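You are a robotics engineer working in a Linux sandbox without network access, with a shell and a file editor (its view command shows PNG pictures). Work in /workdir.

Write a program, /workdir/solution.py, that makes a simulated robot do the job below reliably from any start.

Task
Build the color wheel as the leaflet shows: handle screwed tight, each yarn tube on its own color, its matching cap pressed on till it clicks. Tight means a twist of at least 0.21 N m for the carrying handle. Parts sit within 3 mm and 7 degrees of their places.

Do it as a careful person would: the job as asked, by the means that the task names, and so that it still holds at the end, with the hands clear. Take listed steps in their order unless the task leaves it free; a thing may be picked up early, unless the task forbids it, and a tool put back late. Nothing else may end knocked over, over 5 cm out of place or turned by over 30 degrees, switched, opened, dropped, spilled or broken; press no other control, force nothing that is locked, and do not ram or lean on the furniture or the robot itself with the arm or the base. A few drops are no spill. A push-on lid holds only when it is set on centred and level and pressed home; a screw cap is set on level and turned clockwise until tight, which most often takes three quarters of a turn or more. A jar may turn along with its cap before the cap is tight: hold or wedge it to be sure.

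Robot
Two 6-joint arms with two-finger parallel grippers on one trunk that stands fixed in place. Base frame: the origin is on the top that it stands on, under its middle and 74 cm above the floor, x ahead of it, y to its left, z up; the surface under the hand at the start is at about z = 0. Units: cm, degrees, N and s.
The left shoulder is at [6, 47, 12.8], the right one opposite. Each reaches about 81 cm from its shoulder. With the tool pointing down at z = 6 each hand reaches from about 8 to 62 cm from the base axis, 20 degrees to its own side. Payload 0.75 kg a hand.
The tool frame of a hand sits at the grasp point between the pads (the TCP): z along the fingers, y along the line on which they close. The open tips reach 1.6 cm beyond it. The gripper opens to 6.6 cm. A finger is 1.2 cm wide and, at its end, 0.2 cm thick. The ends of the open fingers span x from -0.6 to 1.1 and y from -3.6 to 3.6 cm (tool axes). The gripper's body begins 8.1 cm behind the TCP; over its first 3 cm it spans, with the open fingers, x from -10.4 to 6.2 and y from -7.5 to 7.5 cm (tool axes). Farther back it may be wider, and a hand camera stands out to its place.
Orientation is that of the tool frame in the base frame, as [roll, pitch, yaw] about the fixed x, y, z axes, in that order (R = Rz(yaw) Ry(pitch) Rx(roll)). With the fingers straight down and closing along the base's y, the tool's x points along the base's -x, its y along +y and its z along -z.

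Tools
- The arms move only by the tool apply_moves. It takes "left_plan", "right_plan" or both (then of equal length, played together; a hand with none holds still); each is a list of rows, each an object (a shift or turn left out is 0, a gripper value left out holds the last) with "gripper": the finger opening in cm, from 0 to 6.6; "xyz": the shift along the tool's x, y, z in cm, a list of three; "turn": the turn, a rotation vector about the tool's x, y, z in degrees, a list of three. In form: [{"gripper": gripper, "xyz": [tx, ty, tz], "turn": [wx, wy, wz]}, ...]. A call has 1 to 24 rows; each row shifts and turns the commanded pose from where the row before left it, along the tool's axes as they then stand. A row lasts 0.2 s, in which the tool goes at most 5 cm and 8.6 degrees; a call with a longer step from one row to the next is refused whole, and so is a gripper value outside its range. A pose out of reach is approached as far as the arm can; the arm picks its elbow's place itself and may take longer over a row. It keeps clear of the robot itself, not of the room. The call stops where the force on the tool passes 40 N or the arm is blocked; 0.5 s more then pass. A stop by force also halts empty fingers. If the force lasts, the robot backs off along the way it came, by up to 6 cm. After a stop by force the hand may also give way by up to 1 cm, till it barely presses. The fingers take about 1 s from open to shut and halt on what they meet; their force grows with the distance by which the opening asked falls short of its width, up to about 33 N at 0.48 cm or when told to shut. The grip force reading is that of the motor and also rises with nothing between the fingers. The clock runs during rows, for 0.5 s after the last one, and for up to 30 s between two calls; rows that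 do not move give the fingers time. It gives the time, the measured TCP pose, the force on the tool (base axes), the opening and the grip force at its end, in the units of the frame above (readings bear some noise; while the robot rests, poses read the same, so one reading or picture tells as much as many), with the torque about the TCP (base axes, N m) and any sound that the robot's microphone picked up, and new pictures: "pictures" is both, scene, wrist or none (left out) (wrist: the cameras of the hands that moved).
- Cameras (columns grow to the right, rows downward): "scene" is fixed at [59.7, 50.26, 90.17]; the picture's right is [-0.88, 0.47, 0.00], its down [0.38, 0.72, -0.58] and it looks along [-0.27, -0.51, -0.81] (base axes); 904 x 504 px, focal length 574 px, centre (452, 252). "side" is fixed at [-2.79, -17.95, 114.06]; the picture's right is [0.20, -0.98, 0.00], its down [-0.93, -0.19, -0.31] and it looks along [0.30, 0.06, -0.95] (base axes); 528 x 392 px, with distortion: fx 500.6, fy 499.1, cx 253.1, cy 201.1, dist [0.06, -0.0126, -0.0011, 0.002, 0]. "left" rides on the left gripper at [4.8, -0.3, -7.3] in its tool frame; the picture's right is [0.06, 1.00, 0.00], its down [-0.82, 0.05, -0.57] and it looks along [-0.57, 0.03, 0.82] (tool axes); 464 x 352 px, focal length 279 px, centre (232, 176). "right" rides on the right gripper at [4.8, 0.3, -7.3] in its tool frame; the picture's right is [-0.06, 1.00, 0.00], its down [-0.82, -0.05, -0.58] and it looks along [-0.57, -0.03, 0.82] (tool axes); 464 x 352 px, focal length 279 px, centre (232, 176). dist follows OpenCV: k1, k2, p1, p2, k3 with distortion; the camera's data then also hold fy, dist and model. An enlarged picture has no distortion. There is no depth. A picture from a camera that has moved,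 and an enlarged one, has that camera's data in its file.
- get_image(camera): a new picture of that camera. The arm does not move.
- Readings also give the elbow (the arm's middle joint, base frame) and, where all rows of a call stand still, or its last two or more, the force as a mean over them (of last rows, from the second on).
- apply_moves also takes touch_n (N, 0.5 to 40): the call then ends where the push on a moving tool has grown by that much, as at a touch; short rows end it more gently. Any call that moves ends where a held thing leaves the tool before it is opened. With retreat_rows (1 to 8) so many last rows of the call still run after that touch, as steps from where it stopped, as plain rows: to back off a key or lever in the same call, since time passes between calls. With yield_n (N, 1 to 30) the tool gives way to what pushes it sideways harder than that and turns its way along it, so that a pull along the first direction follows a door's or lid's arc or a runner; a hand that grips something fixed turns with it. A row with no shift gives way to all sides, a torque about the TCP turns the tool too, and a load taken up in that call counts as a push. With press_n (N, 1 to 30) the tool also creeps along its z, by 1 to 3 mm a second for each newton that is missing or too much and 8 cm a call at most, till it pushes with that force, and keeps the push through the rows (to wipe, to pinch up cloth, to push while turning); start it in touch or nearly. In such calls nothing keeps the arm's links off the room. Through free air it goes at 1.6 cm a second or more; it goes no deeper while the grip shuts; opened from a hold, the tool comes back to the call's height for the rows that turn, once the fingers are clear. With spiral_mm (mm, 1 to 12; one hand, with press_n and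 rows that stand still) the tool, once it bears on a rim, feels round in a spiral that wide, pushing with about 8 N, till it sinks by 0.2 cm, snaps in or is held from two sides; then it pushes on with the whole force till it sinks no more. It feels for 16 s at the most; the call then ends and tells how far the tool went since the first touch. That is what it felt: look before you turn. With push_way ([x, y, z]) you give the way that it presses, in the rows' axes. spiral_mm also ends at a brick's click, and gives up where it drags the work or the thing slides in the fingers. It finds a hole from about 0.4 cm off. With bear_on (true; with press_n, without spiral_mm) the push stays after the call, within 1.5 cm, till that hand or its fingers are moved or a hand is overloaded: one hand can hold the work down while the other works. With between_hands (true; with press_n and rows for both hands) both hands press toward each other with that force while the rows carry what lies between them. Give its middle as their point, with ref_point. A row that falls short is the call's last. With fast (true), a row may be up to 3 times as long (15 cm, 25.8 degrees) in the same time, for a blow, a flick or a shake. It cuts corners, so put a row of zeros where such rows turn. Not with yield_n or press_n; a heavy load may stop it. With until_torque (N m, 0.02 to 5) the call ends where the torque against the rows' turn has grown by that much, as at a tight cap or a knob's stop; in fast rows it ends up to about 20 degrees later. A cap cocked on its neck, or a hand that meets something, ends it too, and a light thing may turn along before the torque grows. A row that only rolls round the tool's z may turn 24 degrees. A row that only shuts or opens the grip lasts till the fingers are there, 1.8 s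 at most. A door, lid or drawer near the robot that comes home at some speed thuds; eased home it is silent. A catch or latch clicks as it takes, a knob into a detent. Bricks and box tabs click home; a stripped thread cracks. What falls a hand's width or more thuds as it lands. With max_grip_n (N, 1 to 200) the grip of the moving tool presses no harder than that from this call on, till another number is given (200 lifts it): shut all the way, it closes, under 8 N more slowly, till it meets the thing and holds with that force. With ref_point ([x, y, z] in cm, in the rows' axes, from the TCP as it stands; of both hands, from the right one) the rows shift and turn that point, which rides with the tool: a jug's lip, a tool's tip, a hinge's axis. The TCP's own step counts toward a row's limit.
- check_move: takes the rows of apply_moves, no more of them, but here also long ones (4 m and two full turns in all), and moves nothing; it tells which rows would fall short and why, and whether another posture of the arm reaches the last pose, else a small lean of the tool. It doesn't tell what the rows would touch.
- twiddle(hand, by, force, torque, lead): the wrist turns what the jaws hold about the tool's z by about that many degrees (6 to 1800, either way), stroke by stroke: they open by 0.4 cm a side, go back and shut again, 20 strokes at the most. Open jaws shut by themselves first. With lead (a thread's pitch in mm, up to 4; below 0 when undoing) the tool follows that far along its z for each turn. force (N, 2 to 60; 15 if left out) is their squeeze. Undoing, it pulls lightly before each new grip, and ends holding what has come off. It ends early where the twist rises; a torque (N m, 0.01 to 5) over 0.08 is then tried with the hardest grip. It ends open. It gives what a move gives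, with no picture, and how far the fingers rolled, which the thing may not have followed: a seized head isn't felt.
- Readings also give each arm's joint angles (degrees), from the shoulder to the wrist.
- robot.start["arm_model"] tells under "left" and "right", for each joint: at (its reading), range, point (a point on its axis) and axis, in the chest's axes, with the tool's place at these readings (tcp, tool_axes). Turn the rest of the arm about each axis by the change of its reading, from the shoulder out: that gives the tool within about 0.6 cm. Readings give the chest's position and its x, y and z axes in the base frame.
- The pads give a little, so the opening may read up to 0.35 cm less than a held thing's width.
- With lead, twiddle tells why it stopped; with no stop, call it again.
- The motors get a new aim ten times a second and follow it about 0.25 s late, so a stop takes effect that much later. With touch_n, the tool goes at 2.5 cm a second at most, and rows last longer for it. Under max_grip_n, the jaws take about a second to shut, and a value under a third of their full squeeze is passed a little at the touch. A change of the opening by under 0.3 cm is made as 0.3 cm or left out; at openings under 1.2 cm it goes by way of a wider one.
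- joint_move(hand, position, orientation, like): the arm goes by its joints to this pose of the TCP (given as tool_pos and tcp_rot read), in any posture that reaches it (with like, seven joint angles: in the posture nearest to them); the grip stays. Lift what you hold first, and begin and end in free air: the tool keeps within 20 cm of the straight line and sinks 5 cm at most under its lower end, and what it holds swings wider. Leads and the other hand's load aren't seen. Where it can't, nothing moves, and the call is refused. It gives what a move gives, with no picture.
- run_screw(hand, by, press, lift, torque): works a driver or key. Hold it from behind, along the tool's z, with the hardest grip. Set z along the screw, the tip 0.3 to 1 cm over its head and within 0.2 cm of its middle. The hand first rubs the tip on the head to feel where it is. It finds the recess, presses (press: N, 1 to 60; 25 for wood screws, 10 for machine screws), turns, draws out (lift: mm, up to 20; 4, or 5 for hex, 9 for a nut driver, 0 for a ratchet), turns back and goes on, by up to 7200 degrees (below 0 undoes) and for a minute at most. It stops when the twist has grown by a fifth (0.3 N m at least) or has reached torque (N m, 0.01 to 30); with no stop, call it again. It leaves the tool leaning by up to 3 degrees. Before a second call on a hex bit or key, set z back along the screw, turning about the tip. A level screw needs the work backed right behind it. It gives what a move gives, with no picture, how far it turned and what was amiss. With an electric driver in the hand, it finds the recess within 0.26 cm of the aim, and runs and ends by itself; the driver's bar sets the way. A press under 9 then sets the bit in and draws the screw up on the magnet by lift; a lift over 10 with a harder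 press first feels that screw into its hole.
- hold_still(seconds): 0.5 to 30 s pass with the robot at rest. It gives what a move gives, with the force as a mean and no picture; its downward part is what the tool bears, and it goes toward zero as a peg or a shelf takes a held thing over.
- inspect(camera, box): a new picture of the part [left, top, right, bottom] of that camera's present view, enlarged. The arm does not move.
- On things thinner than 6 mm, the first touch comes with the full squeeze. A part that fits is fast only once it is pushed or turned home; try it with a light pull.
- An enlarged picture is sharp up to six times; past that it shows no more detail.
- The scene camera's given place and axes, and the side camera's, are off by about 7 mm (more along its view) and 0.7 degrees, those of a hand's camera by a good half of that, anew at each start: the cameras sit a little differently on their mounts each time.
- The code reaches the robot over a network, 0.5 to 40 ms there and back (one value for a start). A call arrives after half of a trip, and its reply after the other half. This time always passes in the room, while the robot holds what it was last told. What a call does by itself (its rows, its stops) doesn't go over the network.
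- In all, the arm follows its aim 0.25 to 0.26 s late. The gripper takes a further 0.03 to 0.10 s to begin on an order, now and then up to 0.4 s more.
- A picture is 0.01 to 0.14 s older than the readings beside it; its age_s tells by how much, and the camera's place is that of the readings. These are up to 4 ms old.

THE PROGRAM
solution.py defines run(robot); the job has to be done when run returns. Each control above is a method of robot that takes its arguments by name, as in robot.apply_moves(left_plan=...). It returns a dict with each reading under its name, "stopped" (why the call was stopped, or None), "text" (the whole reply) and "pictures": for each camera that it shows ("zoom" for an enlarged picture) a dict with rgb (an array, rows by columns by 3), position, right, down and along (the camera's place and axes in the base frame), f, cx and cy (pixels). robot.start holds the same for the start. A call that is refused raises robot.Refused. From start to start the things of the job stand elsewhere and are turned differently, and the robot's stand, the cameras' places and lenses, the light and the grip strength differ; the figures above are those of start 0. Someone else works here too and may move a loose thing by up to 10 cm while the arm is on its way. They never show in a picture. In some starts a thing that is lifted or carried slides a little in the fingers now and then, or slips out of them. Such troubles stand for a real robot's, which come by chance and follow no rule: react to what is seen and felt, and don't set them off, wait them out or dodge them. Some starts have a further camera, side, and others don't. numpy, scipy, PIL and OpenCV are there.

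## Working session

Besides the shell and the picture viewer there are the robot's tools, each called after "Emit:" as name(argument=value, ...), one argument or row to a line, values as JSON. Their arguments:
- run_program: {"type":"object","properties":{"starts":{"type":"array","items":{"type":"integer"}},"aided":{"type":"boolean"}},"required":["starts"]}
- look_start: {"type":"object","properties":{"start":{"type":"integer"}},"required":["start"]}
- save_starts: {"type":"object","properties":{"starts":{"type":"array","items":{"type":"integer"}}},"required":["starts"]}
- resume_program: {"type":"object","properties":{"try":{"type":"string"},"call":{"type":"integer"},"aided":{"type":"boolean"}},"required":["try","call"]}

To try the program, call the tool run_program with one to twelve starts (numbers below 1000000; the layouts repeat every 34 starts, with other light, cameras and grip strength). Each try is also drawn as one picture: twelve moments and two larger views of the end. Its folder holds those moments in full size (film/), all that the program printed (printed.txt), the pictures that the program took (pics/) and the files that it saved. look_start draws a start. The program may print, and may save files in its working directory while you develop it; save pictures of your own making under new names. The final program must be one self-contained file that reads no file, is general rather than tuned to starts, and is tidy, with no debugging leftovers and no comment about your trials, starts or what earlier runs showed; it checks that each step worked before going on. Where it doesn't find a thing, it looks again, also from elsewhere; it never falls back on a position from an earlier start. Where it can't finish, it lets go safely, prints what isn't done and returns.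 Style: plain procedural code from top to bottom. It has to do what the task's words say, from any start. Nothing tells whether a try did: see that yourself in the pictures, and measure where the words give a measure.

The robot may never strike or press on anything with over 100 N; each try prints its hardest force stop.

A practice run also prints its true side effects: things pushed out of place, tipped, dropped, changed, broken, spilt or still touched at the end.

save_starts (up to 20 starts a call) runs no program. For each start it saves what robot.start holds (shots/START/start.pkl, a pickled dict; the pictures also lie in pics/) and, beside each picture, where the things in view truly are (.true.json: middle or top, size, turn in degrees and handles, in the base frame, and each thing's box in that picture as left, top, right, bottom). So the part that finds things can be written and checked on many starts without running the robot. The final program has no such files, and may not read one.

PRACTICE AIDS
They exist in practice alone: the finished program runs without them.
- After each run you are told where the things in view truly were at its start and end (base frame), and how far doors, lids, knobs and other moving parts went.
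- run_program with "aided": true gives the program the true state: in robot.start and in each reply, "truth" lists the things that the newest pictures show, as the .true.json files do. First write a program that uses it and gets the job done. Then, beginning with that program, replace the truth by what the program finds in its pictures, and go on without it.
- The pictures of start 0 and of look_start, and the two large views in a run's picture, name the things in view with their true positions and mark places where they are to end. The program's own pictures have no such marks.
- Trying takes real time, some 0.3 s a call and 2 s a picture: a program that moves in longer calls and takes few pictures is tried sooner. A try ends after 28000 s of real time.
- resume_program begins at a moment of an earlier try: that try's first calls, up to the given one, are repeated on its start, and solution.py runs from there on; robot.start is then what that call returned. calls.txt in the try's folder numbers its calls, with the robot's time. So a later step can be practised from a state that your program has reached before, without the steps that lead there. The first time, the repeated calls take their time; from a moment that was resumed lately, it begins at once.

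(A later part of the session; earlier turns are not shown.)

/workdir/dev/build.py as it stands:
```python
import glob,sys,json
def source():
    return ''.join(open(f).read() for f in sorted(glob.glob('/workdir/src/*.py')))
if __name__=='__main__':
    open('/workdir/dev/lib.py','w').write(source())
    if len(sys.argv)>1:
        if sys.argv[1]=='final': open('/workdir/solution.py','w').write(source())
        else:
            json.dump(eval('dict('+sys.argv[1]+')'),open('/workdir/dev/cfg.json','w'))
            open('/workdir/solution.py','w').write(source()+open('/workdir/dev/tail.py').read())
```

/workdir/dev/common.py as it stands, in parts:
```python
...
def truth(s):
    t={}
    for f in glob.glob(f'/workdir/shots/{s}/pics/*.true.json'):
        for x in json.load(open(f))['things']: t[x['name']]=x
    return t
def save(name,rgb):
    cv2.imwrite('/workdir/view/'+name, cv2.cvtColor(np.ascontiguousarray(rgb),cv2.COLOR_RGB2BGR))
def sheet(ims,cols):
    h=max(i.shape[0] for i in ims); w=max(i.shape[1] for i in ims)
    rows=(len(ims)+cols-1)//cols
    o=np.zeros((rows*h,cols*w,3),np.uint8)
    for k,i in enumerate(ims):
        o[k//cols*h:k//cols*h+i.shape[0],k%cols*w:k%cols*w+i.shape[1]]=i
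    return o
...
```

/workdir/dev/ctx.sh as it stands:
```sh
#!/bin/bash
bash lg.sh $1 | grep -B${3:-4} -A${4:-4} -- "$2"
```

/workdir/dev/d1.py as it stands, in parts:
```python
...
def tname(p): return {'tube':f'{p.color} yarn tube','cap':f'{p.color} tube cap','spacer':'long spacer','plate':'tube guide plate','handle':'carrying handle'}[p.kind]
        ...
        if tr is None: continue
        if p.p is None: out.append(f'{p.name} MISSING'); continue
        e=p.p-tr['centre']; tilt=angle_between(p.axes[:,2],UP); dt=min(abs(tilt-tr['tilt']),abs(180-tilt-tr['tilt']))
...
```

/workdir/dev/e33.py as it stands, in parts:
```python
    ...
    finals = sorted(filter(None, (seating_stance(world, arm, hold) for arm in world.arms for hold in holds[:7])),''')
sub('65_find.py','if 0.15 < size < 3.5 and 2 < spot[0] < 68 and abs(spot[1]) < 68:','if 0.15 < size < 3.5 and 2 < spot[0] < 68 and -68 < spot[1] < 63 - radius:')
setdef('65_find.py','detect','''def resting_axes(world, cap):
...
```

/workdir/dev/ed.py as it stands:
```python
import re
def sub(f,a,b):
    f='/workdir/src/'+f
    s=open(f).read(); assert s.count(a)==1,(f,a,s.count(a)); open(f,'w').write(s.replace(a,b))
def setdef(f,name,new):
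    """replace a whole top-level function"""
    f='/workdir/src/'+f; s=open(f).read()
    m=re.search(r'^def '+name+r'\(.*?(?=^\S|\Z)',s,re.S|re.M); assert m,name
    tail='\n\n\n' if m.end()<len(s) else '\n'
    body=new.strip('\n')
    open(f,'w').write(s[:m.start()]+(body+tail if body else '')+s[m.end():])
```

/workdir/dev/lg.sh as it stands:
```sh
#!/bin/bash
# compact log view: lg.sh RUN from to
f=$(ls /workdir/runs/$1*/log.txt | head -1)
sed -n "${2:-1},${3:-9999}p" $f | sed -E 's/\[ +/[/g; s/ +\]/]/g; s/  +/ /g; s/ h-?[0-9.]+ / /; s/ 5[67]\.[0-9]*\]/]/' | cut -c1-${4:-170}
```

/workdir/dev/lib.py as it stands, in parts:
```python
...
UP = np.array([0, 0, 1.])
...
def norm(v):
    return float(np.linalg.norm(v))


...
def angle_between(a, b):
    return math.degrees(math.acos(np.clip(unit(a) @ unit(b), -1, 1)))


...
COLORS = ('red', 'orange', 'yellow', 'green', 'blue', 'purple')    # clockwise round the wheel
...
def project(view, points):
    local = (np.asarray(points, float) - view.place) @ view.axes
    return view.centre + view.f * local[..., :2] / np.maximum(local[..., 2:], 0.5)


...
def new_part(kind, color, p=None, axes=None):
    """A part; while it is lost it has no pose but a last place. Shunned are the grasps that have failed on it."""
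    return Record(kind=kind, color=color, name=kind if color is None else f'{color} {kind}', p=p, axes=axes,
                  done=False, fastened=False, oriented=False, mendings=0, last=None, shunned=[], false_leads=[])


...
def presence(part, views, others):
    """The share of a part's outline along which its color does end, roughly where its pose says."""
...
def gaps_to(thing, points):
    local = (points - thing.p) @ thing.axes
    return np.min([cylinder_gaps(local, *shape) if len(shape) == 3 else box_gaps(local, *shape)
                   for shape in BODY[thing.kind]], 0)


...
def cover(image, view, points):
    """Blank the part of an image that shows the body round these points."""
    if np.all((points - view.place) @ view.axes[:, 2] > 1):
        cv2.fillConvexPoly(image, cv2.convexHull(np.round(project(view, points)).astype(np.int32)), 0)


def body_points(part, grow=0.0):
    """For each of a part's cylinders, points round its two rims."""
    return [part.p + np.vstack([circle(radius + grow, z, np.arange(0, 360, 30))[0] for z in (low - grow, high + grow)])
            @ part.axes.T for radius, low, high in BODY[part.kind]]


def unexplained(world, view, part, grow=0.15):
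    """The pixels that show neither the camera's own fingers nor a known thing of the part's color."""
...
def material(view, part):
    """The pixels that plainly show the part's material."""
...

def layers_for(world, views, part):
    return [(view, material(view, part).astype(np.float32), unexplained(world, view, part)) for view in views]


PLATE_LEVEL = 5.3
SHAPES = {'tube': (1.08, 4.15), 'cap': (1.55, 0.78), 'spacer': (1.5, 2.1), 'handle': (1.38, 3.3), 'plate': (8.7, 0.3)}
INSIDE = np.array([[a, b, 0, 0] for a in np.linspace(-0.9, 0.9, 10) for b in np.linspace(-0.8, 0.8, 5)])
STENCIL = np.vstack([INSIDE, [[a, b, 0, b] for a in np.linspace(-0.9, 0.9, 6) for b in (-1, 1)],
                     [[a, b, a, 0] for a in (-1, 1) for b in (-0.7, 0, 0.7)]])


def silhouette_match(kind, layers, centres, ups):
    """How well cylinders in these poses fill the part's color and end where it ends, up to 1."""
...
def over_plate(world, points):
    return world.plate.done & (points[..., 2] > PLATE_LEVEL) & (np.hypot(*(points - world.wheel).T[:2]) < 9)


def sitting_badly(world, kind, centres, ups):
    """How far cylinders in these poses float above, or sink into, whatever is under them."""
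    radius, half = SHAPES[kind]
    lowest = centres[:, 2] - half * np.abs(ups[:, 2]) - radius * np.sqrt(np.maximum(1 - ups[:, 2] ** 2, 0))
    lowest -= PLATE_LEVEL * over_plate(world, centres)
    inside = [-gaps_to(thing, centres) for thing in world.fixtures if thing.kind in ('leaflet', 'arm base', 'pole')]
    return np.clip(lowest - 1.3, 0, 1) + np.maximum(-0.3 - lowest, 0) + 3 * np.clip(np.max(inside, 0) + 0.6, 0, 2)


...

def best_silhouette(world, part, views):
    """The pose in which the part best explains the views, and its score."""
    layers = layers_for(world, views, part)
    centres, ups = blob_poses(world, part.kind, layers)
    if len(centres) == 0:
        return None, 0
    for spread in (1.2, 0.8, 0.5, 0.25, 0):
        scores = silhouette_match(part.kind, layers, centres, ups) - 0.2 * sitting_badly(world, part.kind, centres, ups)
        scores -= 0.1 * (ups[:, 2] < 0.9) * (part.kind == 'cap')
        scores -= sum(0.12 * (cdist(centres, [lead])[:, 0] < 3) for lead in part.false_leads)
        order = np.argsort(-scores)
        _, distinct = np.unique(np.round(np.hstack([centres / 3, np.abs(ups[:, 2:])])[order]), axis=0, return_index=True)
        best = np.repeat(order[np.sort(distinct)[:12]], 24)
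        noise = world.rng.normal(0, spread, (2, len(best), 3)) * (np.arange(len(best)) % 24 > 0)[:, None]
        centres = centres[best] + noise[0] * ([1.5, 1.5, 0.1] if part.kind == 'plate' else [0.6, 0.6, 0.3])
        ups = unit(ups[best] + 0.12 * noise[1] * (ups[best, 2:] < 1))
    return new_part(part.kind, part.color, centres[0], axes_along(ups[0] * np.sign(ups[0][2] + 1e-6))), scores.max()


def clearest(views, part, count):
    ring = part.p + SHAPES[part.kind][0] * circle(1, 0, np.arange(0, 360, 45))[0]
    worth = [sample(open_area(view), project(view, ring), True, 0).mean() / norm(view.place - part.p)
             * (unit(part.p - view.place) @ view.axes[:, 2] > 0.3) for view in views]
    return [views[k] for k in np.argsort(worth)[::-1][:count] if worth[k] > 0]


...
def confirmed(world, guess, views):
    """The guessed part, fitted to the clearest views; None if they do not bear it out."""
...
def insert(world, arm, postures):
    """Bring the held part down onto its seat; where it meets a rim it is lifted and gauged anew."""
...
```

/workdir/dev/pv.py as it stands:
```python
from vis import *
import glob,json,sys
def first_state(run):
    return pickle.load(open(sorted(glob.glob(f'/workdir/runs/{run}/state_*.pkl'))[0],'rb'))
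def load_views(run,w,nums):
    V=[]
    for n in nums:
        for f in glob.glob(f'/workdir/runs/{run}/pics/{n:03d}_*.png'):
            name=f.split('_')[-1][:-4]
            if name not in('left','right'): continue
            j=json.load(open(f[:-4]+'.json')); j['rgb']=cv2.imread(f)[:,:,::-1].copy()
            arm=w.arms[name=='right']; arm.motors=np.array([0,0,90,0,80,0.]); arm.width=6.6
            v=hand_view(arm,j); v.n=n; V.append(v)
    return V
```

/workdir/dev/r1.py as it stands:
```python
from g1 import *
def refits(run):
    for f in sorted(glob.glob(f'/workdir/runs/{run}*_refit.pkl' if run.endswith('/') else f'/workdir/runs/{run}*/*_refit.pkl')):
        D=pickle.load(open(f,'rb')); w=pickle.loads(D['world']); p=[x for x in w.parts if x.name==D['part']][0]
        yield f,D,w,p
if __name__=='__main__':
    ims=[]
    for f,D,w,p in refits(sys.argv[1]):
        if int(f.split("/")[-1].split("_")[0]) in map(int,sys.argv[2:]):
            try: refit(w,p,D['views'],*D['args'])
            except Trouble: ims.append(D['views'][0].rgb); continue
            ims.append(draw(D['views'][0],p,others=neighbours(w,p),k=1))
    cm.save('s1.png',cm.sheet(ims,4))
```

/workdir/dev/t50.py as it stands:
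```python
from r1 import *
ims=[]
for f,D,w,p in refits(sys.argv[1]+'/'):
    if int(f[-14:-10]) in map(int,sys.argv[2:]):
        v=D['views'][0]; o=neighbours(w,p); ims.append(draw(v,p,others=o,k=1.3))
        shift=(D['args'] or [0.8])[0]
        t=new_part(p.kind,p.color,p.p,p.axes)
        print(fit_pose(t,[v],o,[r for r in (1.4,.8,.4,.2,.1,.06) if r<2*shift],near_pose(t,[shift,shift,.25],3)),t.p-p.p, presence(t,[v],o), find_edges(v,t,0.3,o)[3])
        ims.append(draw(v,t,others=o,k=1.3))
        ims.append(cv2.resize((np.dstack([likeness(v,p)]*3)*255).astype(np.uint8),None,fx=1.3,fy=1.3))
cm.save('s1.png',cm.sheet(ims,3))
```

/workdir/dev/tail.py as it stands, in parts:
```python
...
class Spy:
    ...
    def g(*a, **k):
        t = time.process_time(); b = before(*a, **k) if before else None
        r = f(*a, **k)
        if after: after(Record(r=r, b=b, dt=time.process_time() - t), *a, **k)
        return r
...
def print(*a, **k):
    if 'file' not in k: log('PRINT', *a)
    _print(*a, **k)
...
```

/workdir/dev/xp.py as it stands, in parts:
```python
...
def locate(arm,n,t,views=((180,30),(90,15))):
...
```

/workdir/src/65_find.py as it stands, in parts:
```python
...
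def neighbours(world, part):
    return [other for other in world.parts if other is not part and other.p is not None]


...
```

```bash
cd /workdir/dev; for r in 141 148 150; do echo == $r; grep -E "^ +(purple|handle|spacer)" ../runs/033_start$r/log.txt | cut -c1-130; done; bash ctx.sh 033_start141 "PRINT" 4 3 | cut -c1-150;  bash ctx.sh 033_start149 "PRINT" 12 14 | cut -c1-170; python t50.py 033_start141 447
```

```text
== 141
    spacer [22.55 -4.57  1.5 ] up[ -0.27 -57.3   -0.14] h-0.3 T[22.1, -4.6, 1.5] t90 
    handle [ 35.52 -12.54   2.29] up[-52.21  23.31   3.79] h-34.1 T[35.0, -12.6, 2.3] t87 
    purple tube [53.91 38.05  1.39] up[56.96 -1.65 -5.99] h97.6 T[53.4, 38.0, 1.2] t90 
    purple cap [33.31 42.8   1.83] up[ 0.   0.  57.3] h0.0 T[32.8, 42.8, 1.6] t0 
    purple tube [ 8.65 13.95  4.4 ] up[ 0.   0.  57.3] h0.0 T[8.4, 14.1, 4.8] t0
== 148
    spacer [ 48.14 -25.81   1.35] up[-36.38 -44.25  -1.17] h-40.6 T[48.2, -25.3, 1.5] t90 
    handle [ 40.51 -33.43   2.32] up[-56.39  -9.43   3.83] h80.4 T[40.9, -33.1, 2.3] t87 
    purple tube [29.2  19.53  5.43] up[ 0.   0.  57.3] h0.0 T[29.3, 20.0, 5.6] t0 
    purple cap [38.51  7.14  1.73] up[ 0.   0.  57.3] h0.0 T[38.4, 7.5, 1.6] t0 
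    handle [ 35.33 -34.42   2.31] up[-56.25  -9.78   4.81] h-70.6 T[35.7, -34.0, 2.3] t87
== 150
    spacer [21.65 -4.63  1.43] up[ -6.38 -56.93   1.33] h-7.5 T[21.9, -4.6, 1.5] t90 
    handle [ 40.86 -21.09   2.28] up[-21.55 -53.08  -1.3 ] h-22.1 T[41.0, -21.0, 2.3] t87 
    purple tube [22.58 53.26  3.31] up[ 25.79 -13.69  49.3 ] h4.0 T[29.5, 33.8, 5.6] t0 
    purple cap lost 
    purple cap [29.12 34.33  4.68] up[ 0.   0.  57.3] h0.0 T[23.0, 53.3, 1.6] t0
    spacer [40.61 -2.    2.12] up[ 0.   0.  57.3] h0.0 T[40.8, -2.1, 2.1] t180
    purple tube [29.16 33.38  5.4 ] up[ 0.   0.  57.3] h0.0 T[29.5, 33.8, 5.6] t0
[444 572s] grip left 4.9 -> 4.88
[445 573s] PLAN 1.2s purple tube 
 take left c0.0 lean-10 p[9.96 13.83 4.37] w4.9 q[-80. 6. 111. -6. 71. -34.] 
 seat left c0.8 lean-10 p[36.15 14.56 5.75] w4.9 q[-43. 23. 83. -9. 79. -56.]
[447 577s] PRINT purple tube: the purple tube is not where it was
[455 585s] detect 0.1s 
 purple tube [8.65 13.95 4.4] up[0. 0.] T[8.4, 14.1, 4.8] t0
[455 585s] PLAN 1.1s purple tube 
[502 642s] grip left 4.9 -> 4.88
[506 646s] MEASURED True purple tube [34.74 -2.56 5.74] up[-0.52 -0.08] T[34.3, -2.8, 5.8] t0 sh1.00/0.97 n2 [-0.02 -0.01 -0.01]
[508 648s] refit blue tube [32.65 5.66 2.01] up[-0.54 -56.44 9.85] T[32.2, 5.4, 1.8] t82 sh0.81 d[0.03 0.07 0.22]
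[508 648s] evidence 2.85
[508 648s] PLAN 2.1s blue tube 
 take left c1.2 lean90 p[32.65 5.66 2.01] w4.9 q[-55. 29. 88. -7. 55. 39.] 
 put left c0.1 lean90 p[40. 48. 1.25] w4.9 q[1. 9. 120. 0. 51. 1.]
[510 653s] refit blue tube [32.63 5.86 1.92] up[-0.59 -56.42 9.99] T[32.2, 5.4, 1.8] t82 sh0.90 d[-0.02 0.2 -0.09]
[512 654s] refit blue tube [32.67 5.82 1.83] up[-0.48 -56.75 7.9] T[32.2, 5.4, 1.8] t82 sh0.79 d[0.04 -0.04 -0.09]
[515 658s] grip left 0 -> 2.38
[517 661s] heard: thud
[517 661s] STOP stopped in row 5 (left hand): the held thing left the tool; the commanded pose is now the measured one
[517 661s] PRINT blue tube: the left arm was stopped: stopped in row 5 (left hand): the held thing left the tool; the commanded pose is now the measured one
[526 673s] detect 0.1s 
 blue tube [29.64 9.18 2.39] up[-5.19 55.55 13.08] T[29.0, 8.7, 1.8] t97
[528 675s] refit blue tube [29.56 9.21 1.91] up[-5.7 56.7 6.02] T[29.0, 8.7, 1.8] t97 sh0.90 d[-0.08 0.03 -0.48]
[528 675s] evidence -2.57
[528 675s] PLAN 2.0s blue tube 
 take right c0.1 lean-90 p[29.56 9.21 1.91] w4.9 q[65. 50. 50. 3. 75. -32.] 
 put right c0.1 lean-90 p[16. -18. 1.25] w4.9 q[77. 3. 129. 0. 48. 77.]
[531 682s] refit blue tube [29.12 8.81 1.84] up[6.06 -56.82 -4.31] T[29.0, 8.7, 1.8] t97 sh0.88 d[-0.44 -0.4 -0.07]
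[533 684s] refit blue tube [29.26 8.64 2.1] up[6.85 -56.88 -0.68] T[29.0, 8.7, 1.8] t97 sh0.89 d[0.14 -0.18 0.26]
[536 688s] grip right 0 -> 2.38
[539 692s] inhand blue tube [16.1 -18.25 4.34] up[-57.19 -0.23 -3.52] T[15.6, -18.2, 4.3] t96 sh0.89 d[-0.11 0.04 0.28] 3.1
[546 698s] lowered [0.11 0.15 0.94] F [-1.2 -3.1 17.7] blue tube [16.11 -17.85 1.39]
[547 699s] grip right 4.9 -> 4.88
[548 701s] PLAN 0.8s blue tube 
1.0 [-0.99  0.31  0.27] 0.9523809523809523 60
```

View /workdir/view/s1.png

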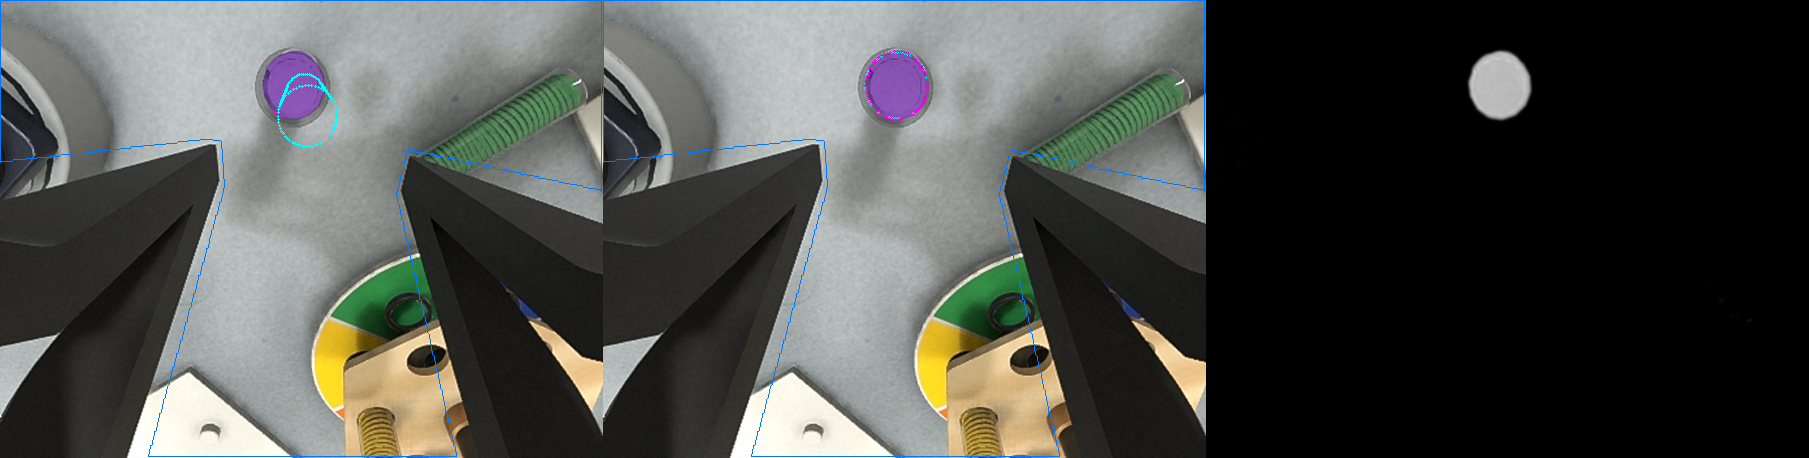

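```bash
cd /workdir/dev; cat > t51.py <<'E'
from pv import *
from d1 import tname
run=sys.argv[1]; name=sys.argv[2]
w=first_state(run); V=load_views(run,w,range(2,80))[:26]
T=cm.truth(int(run.split('start')[1])%34)
p=[x for x in w.parts if x.name==name][0]
for x in w.parts:
    if x.color==p.color: x.p=None; x.false_leads=[]
L=layers_for(w,V,p); g,s=best_silhouette(w,p,V); print('best',g.p,g.axes[:,2],s)
c=np.array(T[tname(p)]['centre'],float)
C=c+np.random.default_rng(0).normal(0,0.4,(300,3)); sc=silhouette_match(p.kind,L,C,np.tile(UP,(300,1))); print('true',C[sc.argmax()],sc.max())
t=new_part(p.kind,p.color,C[sc.argmax()],np.eye(3)); ims=[]
for v in clearest(V,t,8):
    px=project(v,t.p); m=material(v,p).astype(np.uint8)*255
    for im in (v.rgb,np.dstack([m]*3)):
        ims.append(cv2.resize(cv2.getRectSubPix(np.ascontiguousarray(im),(110,110),tuple(map(float,px))),(220,220)))
cm.save('s1.png',cm.sheet(ims,8))
E
python t51.py 033_start150 'purple tube'; cp ../view/s1.png /tmp/a.png; python t51.py 033_start147 'purple tube'; python -c "
import cv2,numpy as np
cv2.imwrite('/workdir/view/s1.png',np.vstack([cv2.imread('/tmp/a.png'),cv2.imread('/workdir/view/s1.png')]))"
```

```text
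best [23.46 52.63  4.52] [ 0.32 -0.26  0.91] 0.8150375697635582
true [29.05 33.74  6.03] 0.6456413283642746
best [27.26 23.4   4.31] [0.02 0.68 0.73] 0.622381007947124
true [27.17 25.98  5.48] 0.5348845772963938
```

View /workdir/view/s1.png

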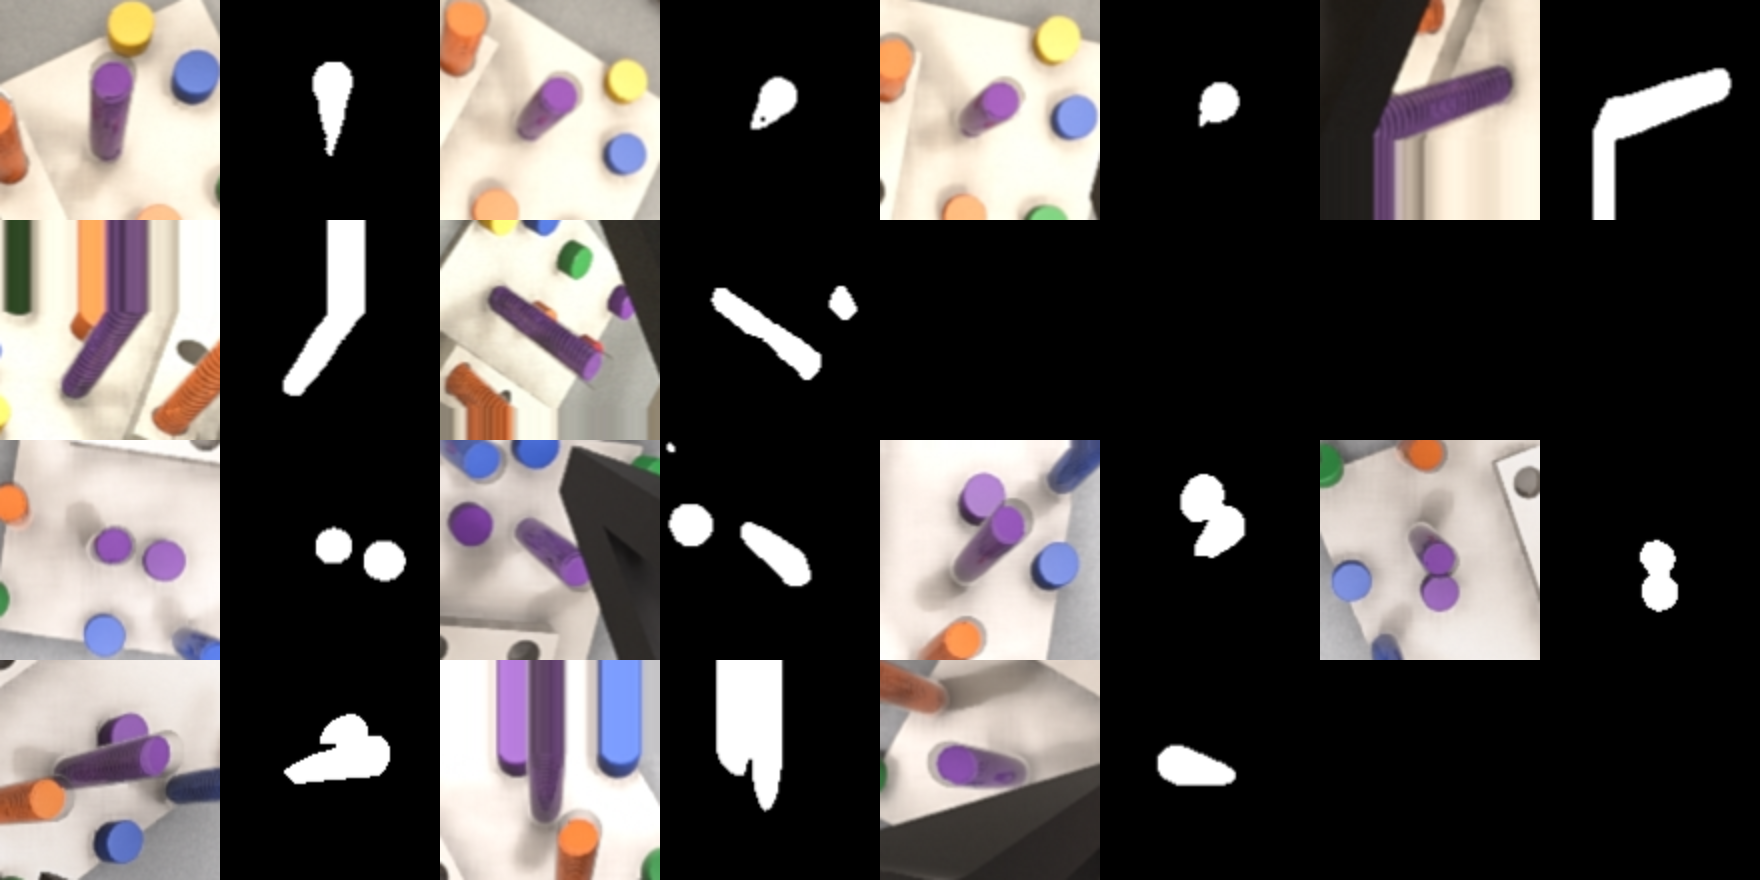

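```bash
cd /workdir/dev; cat > /tmp/e.py <<'E'
import sys; sys.path.insert(0,'/workdir/dev')
from ed import *
setdef('65_find.py','layers_for','''def layers_for(world, views, part):
    """For each view the pixels of the part's material, and those that tell whether the part is there."""
    layers = []
    for view in views:
        image, telling = material(view, part).astype(np.uint8), unexplained(world, view, part)
        if world.plate.done:
            beside_plate = np.ones_like(image)
            cover(beside_plate, view, body_points(world.plate)[0])
            telling &= beside_plate | image
        layers.append((view, image.astype(np.float32), telling))
    return layers
''')
setdef('65_find.py','sitting_badly','''def unlikeliness(world, kind, centres, ups):
    """A penalty for cylinders in these poses that lean, float above whatever is under them or sink into it."""
    radius, half = SHAPES[kind]
    rise = np.abs(ups[:, 2])
    lowest = centres[:, 2] - half * rise - radius * np.sqrt(np.maximum(1 - rise ** 2, 0))
    lowest -= PLATE_LEVEL * over_plate(world, centres)
    inside = [-gaps_to(thing, centres) for thing in world.fixtures if thing.kind in ('leaflet', 'arm base', 'pole')]
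    leaning = 0.1 * (rise < 0.9) if kind == 'cap' else 0.25 * ((rise > 0.35) & (rise < 0.98))
    return (leaning + 0.2 * np.clip(lowest - 1.3, 0, 1.5) + 0.4 * np.maximum(-0.3 - lowest, 0)
            + 0.6 * np.clip(np.max(inside, 0) + 0.6, 0, 2))


def pose_scores(world, kind, layers, centres, ups):
    return silhouette_match(kind, layers, centres, ups) - unlikeliness(world, kind, centres, ups)
''')
sub('65_find.py','''def best_silhouette(world, part, views):
    """The pose in which the part best explains the views, and its score."""
    layers = layers_for(world, views, part)
''','''def best_silhouette(world, part, layers, false_leads):
    """The pose in which the part best explains the views, and its score."""
''')
sub('65_find.py','''        scores = silhouette_match(part.kind, layers, centres, ups) - 0.2 * sitting_badly(world, part.kind, centres, ups)
        scores -= 0.1 * (ups[:, 2] < 0.9) * (part.kind == 'cap')
        scores -= sum(0.12 * (cdist(centres, [lead])[:, 0] < 3) for lead in part.false_leads)
''','''        scores = pose_scores(world, part.kind, layers, centres, ups)
        scores -= sum(0.12 * (cdist(centres, [lead])[:, 0] < 3) for lead in false_leads)
''')
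setdef('65_find.py','detect','''def locate(world, part, views):
    """Give a part the pose that the views bear out best, if they bear out any."""
    layers, false_leads = layers_for(world, views, part), list(part.false_leads)
    for _ in range(3):
        guess, score = best_silhouette(world, part, layers, false_leads)
        if score < 0.3:
            return
        found = confirmed(world, guess, views)
        if found:
            part.p, part.axes = found.p, found.axes
            return
        false_leads.append(guess.p)


def detect(world, parts, views):
    """Look for parts all over the views; two of one color are tried in either order, as each may pass for the other."""
    for part in parts:
        part.p, part.oriented = None, False
    for color in (None, *COLORS):
        alike, outcomes = [part for part in parts if part.color == color], []
        for order in (alike, alike[::-1])[:len(alike)]:
            for part in order:
                part.p = None
            for part in order:
                locate(world, part, views)
            score = sum(pose_scores(world, part.kind, layers_for(world, views, part), part.p[None], part.axes.T[2:])[0]
                        for part in alike if part.p is not None)
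            outcomes.append((score, [(part, part.p, part.axes) for part in alike]))
        for part, p, axes in max(outcomes, key=lambda outcome: outcome[0])[1] if alike else ():
            part.p, part.axes = p, axes
''')
E
python /tmp/e.py; python build.py; cat > t49.py <<'E'
from pv import *
from d1 import tname
import lib,time,re
def report(run,w,V,T):
    t=time.time()
    for p in w.parts: p.false_leads=[]
    detect(w,w.parts,V); o=[]
    E={p.name:p.p-T[tname(p)]['centre'] for p in w.parts if p.p is not None and tname(p) in T}; m=np.median(list(E.values()),0)
    for p in w.parts:
        if p.p is None: o.append(f'{p.name} MISSING'); continue
        if tname(p) not in T: continue
        tilt=angle_between(p.axes[:,2],UP); tt=T[tname(p)]['tilt']; dt=min(abs(tilt-tt),abs(180-tilt-tt))
        if norm(E[p.name]-m)>0.9 or dt>(25 if p.kind=='cap' else 9): o.append(f'{p.name} e{(E[p.name]-m).round(1)} {tilt:.0f}/{tt}')
    print(run,len(V),f'{time.time()-t:.0f}s',*o,sep=' | ',flush=True)
if __name__=='__main__':
  for d in sorted(glob.glob('/workdir/runs/'+sys.argv[1])):
    run=d[14:]; w=first_state(run); n0=int(sorted(glob.glob(d+'/state_*.pkl'))[0][-8:-4])
    V=load_views(run,w,range(2,90))[:26 if run<'034' else 28]
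    report(run,w,V,cm.truth(int(run.split('start')[1])%34))
E
(python t49.py '03[23]*' > /tmp/a.txt 2>&1 &) ; python t49.py '02[89]*' > /tmp/b.txt 2>&1; sleep 60; cat /tmp/a.txt /tmp/b.txt; grep -n "SS" fake.py vis.py common.py | head; ls ../runs | cut -c1-3 | uniq -c | tr '\n' ' '
```

```text
032_start108 | 26 | 10s
032_start109 | 26 | 9s | spacer e[-0.  -8.5 -0.8] 95/0 | handle e[2.5 8.  1.5] 180/85
032_start112 | 26 | 9s | green tube e[ 0.6 -1.3 -2.2] 90/42
032_start115 | 26 | 10s | green tube e[0.3 1.3 0.2] 0/0
032_start122 | 26 | 10s
032_start130 | 26 | 10s | spacer e[-9.6 -4.   0. ] 83/90 | handle e[ 9.4  5.2 -0.6] 76/85 | red tube e[ 0.4 -0.1 -0.8] 59/43
033_start141 | 26 | 10s
033_start142 | 26 | 10s
033_start147 | 26 | 10s
033_start148 | 26 | 9s
033_start149 | 26 | 9s
033_start150 | 26 | 8s | orange cap MISSING | purple cap e[-0.   0.   0.4] 61/0
028_start0 | 26 | 10s
028_start2 | 26 | 10s
028_start4 | 26 | 10s
028_start9 | 26 | 10s
029_start0 | 26 | 10s
029_start1 | 26 | 10s
029_start16 | 26 | 10s
029_start3 | 26 | 9s
vis.py:24:SS=[35,36,44,54,56,62,64,65]
      1 003       1 004       4 005       1 006       1 007       1 008       1 009       1 010       1 011       1 012       1 013       1 014       1 015       1 016       1 017       2 018       1 019      12 020       8 021       1 022       1 023       1 024       1 025       2 026       1 027       4 028       4 029       1 030       1 031       6 032       6 033 
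```

```bash
cd /workdir/dev; cat > t52.py <<'E'
from pv import *
from d1 import tname
run=sys.argv[1]; color=None if sys.argv[2]=='None' else sys.argv[2]
w=first_state(run); V=load_views(run,w,range(2,80))[:26]
T=cm.truth(int(run.split('start')[1])%34)
alike=[x for x in w.parts if x.color==color and x.kind!='plate']
ims=[]
for order in (alike,alike[::-1]):
    for x in order: x.p=None; x.false_leads=[]
    for x in order:
        g,s=best_silhouette(w,x,layers_for(w,V,x),[]); print('  first guess',x.name,g.p,g.axes[:,2],round(s,2))
        locate(w,x,V)
    for x in alike:
        if x.p is not None: print(x.name,x.p,x.axes[:,2],pose_scores(w,x.kind,layers_for(w,V,x),x.p[None],x.axes.T[2:]),T[tname(x)]['centre'],T[tname(x)]['tilt'])
x=[x for x in alike if x.kind==sys.argv[3]][0]
t=new_part(x.kind,x.color,np.array(T[tname(x)]['centre'],float),np.eye(3))
for v in clearest(V,t,8):
    px=project(v,t.p); m=material(v,x).astype(np.uint8)*255
    for im in (v.rgb,np.dstack([m]*3)):
        ims.append(cv2.resize(cv2.getRectSubPix(np.ascontiguousarray(im),(110,110),tuple(map(float,px))),(200,200)))
cm.save('s1.png',cm.sheet(ims,8))
E
python t52.py 032_start109 None handle; cp ../view/s1.png /tmp/a.png; python t52.py 032_start130 None handle; cp ../view/s1.png /tmp/b.png; python t52.py 032_start112 green tube; python -c "
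import cv2,numpy as np
cv2.imwrite('/workdir/view/s1.png',np.vstack([cv2.imread('/tmp/a.png'),cv2.imread('/tmp/b.png'),cv2.imread('/workdir/view/s1.png')]))"
```

```text
  first guess spacer [ 21.7  -35.02   2.59] [0. 0. 1.] 0.77
  first guess handle [ 20.9  -42.98   2.56] [ 0.92 -0.38  0.02] 0.4
spacer [ 21.71 -34.63   2.93] [0. 0. 1.] [0.8] [22.1, -35.0, 2.9] 0
handle [ 20.1  -42.81   2.34] [ 0.94 -0.33  0.03] [0.43] [20.4, -43.2, 2.2] 85
  first guess handle [ 21.8  -35.17   3.57] [0. 0. 1.] 0.69
  first guess spacer [ 21.22 -43.25   2.46] [-0.99  0.1   0.07] 0.56
spacer [ 21.28 -43.02   2.95] [-0.79  0.43  0.43] [0.27] [22.1, -35.0, 2.9] 0
handle [ 22.   -34.76   4.  ] [ 0.  0. -1.] [0.65] [20.4, -43.2, 2.2] 85
  first guess spacer [ 22.82 -27.63   1.32] [-0.41 -0.91  0.02] 0.73
  first guess handle [ 32.06 -23.82   1.22] [-0.12  0.99  0.02] 0.66
spacer [ 22.78 -28.01   2.15] [ 0.48  0.87 -0.11] [0.43] [31.9, -23.9, 1.5] 90
handle [ 31.94 -23.88   1.68] [-0.12  0.97  0.23] [0.57] [22.1, -28.9, 2.2] 85
  first guess handle [ 22.26 -28.82   1.69] [-0.44 -0.87  0.2 ] 0.77
  first guess spacer [ 32.2  -23.26   1.25] [-0.02  1.    0.02] 0.68
spacer [ 32.01 -24.15   1.49] [-0.07  1.   -0.  ] [0.57] [31.9, -23.9, 1.5] 90
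handle [ 22.19 -29.08   2.27] [-0.48 -0.87  0.11] [0.51] [22.1, -28.9, 2.2] 85
  first guess green tube [19.11 17.8   4.61] [0. 0. 1.] 0.58
  first guess green cap [49.97 18.73  2.67] [ 0.6  -0.75  0.26] 0.2
green tube [19.01 17.48  5.07] [0. 0. 1.] [0.56] [50.3, 19.0, 4.3] 42
green cap [48.5  18.58  1.64] [ 0.3  -0.    0.95] [0.34] [19.3, 17.7, 1.4] 29
  first guess green cap [19.   17.92  1.48] [0. 0. 1.] 0.82
  first guess green tube [50.32 18.96  4.62] [0.6  0.05 0.8 ] 0.44
green tube [50.19 19.19  4.99] [0.64 0.02 0.77] [0.44] [50.3, 19.0, 4.3] 42
green cap [19.05 17.73  1.74] [-0.45  0.    0.89] [0.74] [19.3, 17.7, 1.4] 29
```

View /workdir/view/s1.png

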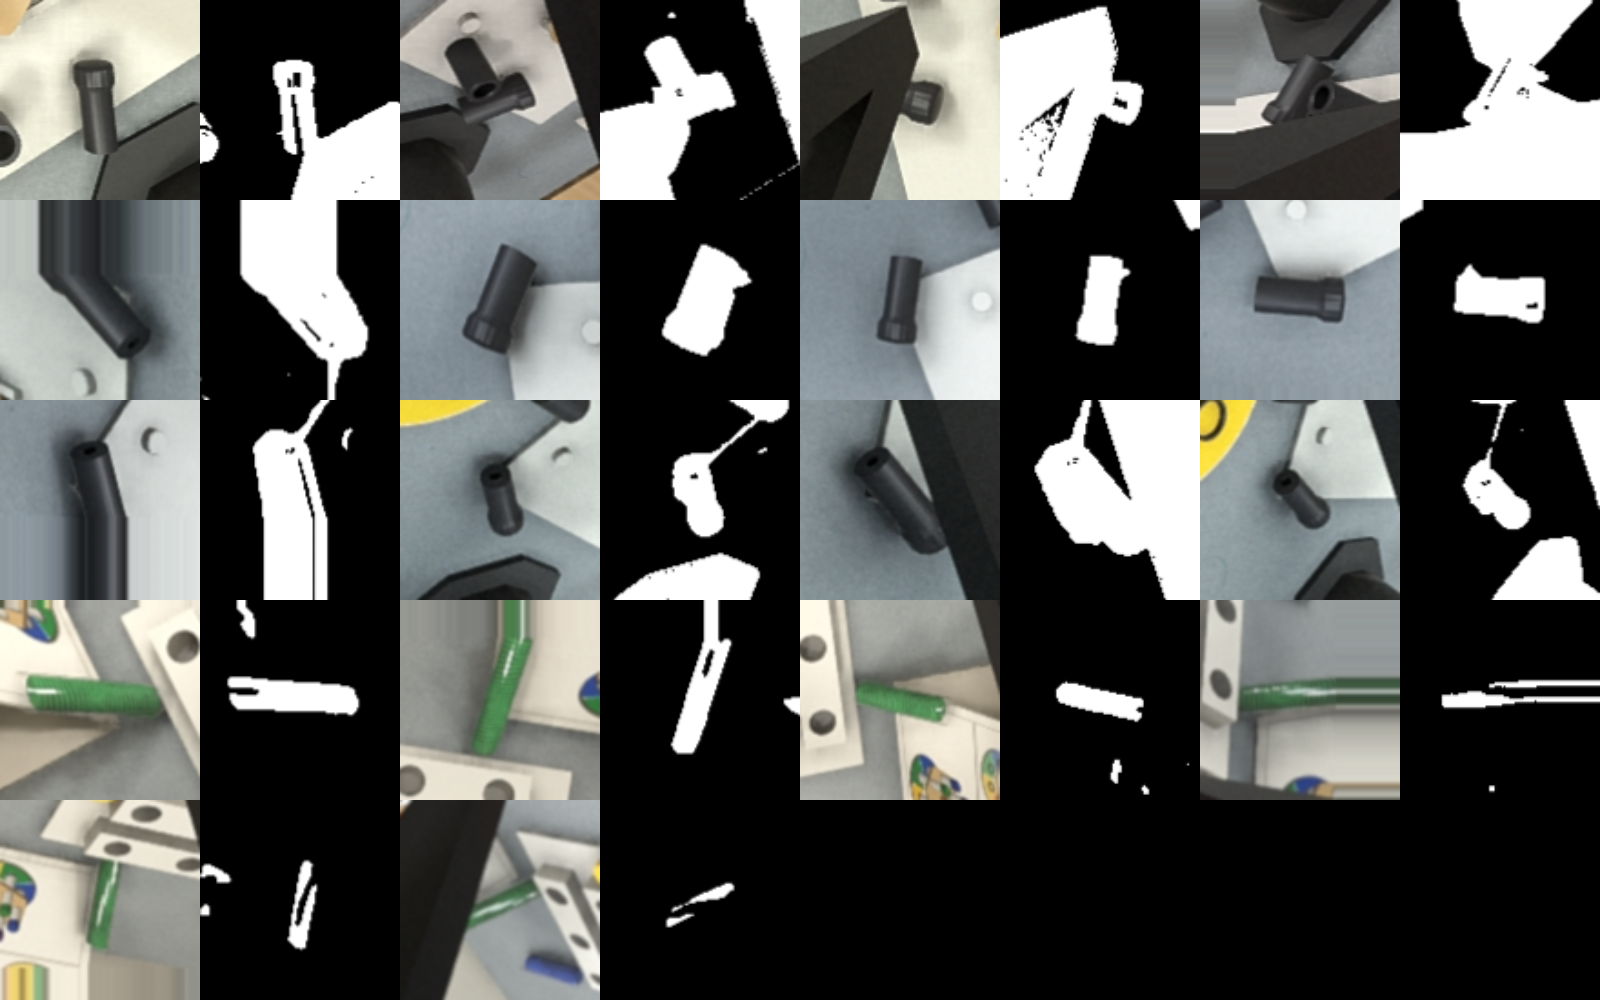

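```bash
cd /workdir/dev; cat > /tmp/e.py <<'E'
import sys; sys.path.insert(0,'/workdir/dev')
from ed import *
sub('65_find.py',"""    leaning = 0.1 * (rise < 0.9) if kind == 'cap' else 0.25 * ((rise > 0.35) & (rise < 0.98))
    return (leaning + 0.2""","""    leaning = rise < 0.9 if kind == 'cap' else (rise > 0.35) & (rise < 0.98)
    return (0.1 * leaning + 0.2""")
setdef('65_find.py','detect','''def credibility(world, part, views):
    """How well a part's pose agrees with the views, by its silhouette and by its edges."""
    silhouette = pose_scores(world, part.kind, layers_for(world, views, part), part.p[None], part.axes.T[2:])[0]
    return silhouette + presence(part, clearest(views, part, 5), neighbours(world, part))


def detect(world, parts, views):
    """Look for parts all over the views; those that may pass for each other are tried in either order."""
    for part in parts:
        part.p, part.oriented = None, False
    for color in (None, *COLORS):
        alike, outcomes = [part for part in parts if part.color == color], []
        for order in (alike, alike[::-1])[:len(alike)]:
            for part in order:
                part.p = None
            for part in order:
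                locate(world, part, views)
            score = sum(credibility(world, part, views) for part in alike if part.p is not None)
            outcomes.append((score, [(part, part.p, part.axes) for part in alike]))
        for part, p, axes in max(outcomes, key=lambda outcome: outcome[0])[1] if alike else ():
            part.p, part.axes = p, axes
''')
E
python /tmp/e.py; python build.py; cat > t53.py <<'E'
from pv import *
from d1 import tname, world_of
def trial(run,w,V,T):
    S,H=w.spacer,w.handle; out=[]
    m=np.median([p.p-T[tname(p)]['centre'] for p in w.parts if p.p is not None and tname(p) in T],0)
    for order in ((S,H),(H,S))*2:
        for x in order: x.p=None; x.false_leads=[]
        for x in order: locate(w,x,V)
        r=[]
        for x in (S,H):
            if x.p is None: r.append((0,0,99)); continue
            c=credibility(w,x,V); pr=presence(x,clearest(V,x,5),neighbours(w,x)); r.append((c-pr,pr,norm(x.p-m-T[tname(x)]['centre'])))
        r=np.array(r); out.append(('OK ' if r[:,2].max()<1.2 else 'BAD')+' %.2f+%.2f'%tuple(r[:,:2].sum(0)))
    print(run,*out,sep=' | ',flush=True)
for d in sorted(glob.glob('/workdir/runs/'+sys.argv[1])):
    run=d[14:]; w=first_state(run); V=load_views(run,w,range(2,90))[:26]
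    trial(run,w,V,cm.truth(int(run.split('start')[1])%34))
E
(python t53.py '03[23]*' > /tmp/a.txt 2>&1 &) ; python t53.py '02[89]*' > /tmp/b.txt 2>&1; sleep 25; cat /tmp/a.txt /tmp/b.txt
```

```text
032_start108 | OK  1.73+1.91 | OK  1.74+1.89 | OK  1.73+1.91 | OK  1.73+1.91
032_start109 | OK  1.23+1.76 | BAD 1.14+1.31 | OK  1.22+1.76 | BAD 1.08+1.18
032_start112 | BAD 1.01+0.95 | OK  1.22+1.63 | BAD 0.98+1.01 | OK  1.23+1.59
032_start115 | OK  1.53+1.55 | OK  1.53+1.56 | OK  1.52+1.54 | OK  1.53+1.55
032_start122 | OK  1.53+1.91 | OK  1.53+1.90 | OK  1.52+1.91 | OK  1.53+1.91
032_start130 | BAD 1.13+1.11 | OK  1.08+1.96 | BAD 1.07+1.21 | OK  1.09+1.96
033_start141 | OK  1.49+1.80 | OK  1.49+1.80 | OK  1.49+1.81 | OK  1.49+1.80
033_start142 | OK  1.62+1.93 | OK  1.62+1.93 | OK  1.62+1.93 | OK  1.62+1.93
033_start147 | BAD 1.17+1.10 | OK  1.48+1.92 | BAD 0.62+1.31 | OK  1.48+1.91
033_start148 | OK  1.54+1.65 | OK  1.54+1.65 | OK  1.54+1.65 | OK  1.54+1.65
033_start149 | BAD 1.19+1.05 | OK  1.38+1.35 | BAD 0.12+0.96 | OK  1.38+1.35
033_start150 | OK  1.48+1.89 | OK  1.48+1.90 | OK  1.48+1.91 | OK  1.47+1.90
028_start0 | OK  1.61+1.83 | OK  1.61+1.83 | OK  1.61+1.82 | OK  1.61+1.82
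028_start2 | OK  1.31+1.87 | BAD 1.04+1.10 | OK  1.30+1.87 | BAD 1.13+1.03
028_start4 | OK  1.51+1.71 | OK  1.51+1.71 | OK  1.51+1.62 | OK  1.51+1.62
028_start9 | OK  1.47+1.84 | OK  1.47+1.82 | OK  1.47+1.82 | OK  1.49+1.81
029_start0 | OK  1.60+1.93 | OK  1.60+1.93 | OK  1.60+1.94 | OK  1.60+1.93
029_start1 | OK  1.42+1.54 | OK  1.42+1.54 | BAD 1.36+1.61 | BAD 1.36+1.62
029_start16 | OK  1.42+1.94 | BAD 1.31+1.22 | OK  1.42+1.94 | BAD 1.30+1.25
029_start3 | OK  1.62+1.86 | OK  1.62+1.87 | OK  1.62+1.87 | OK  1.62+1.85
```

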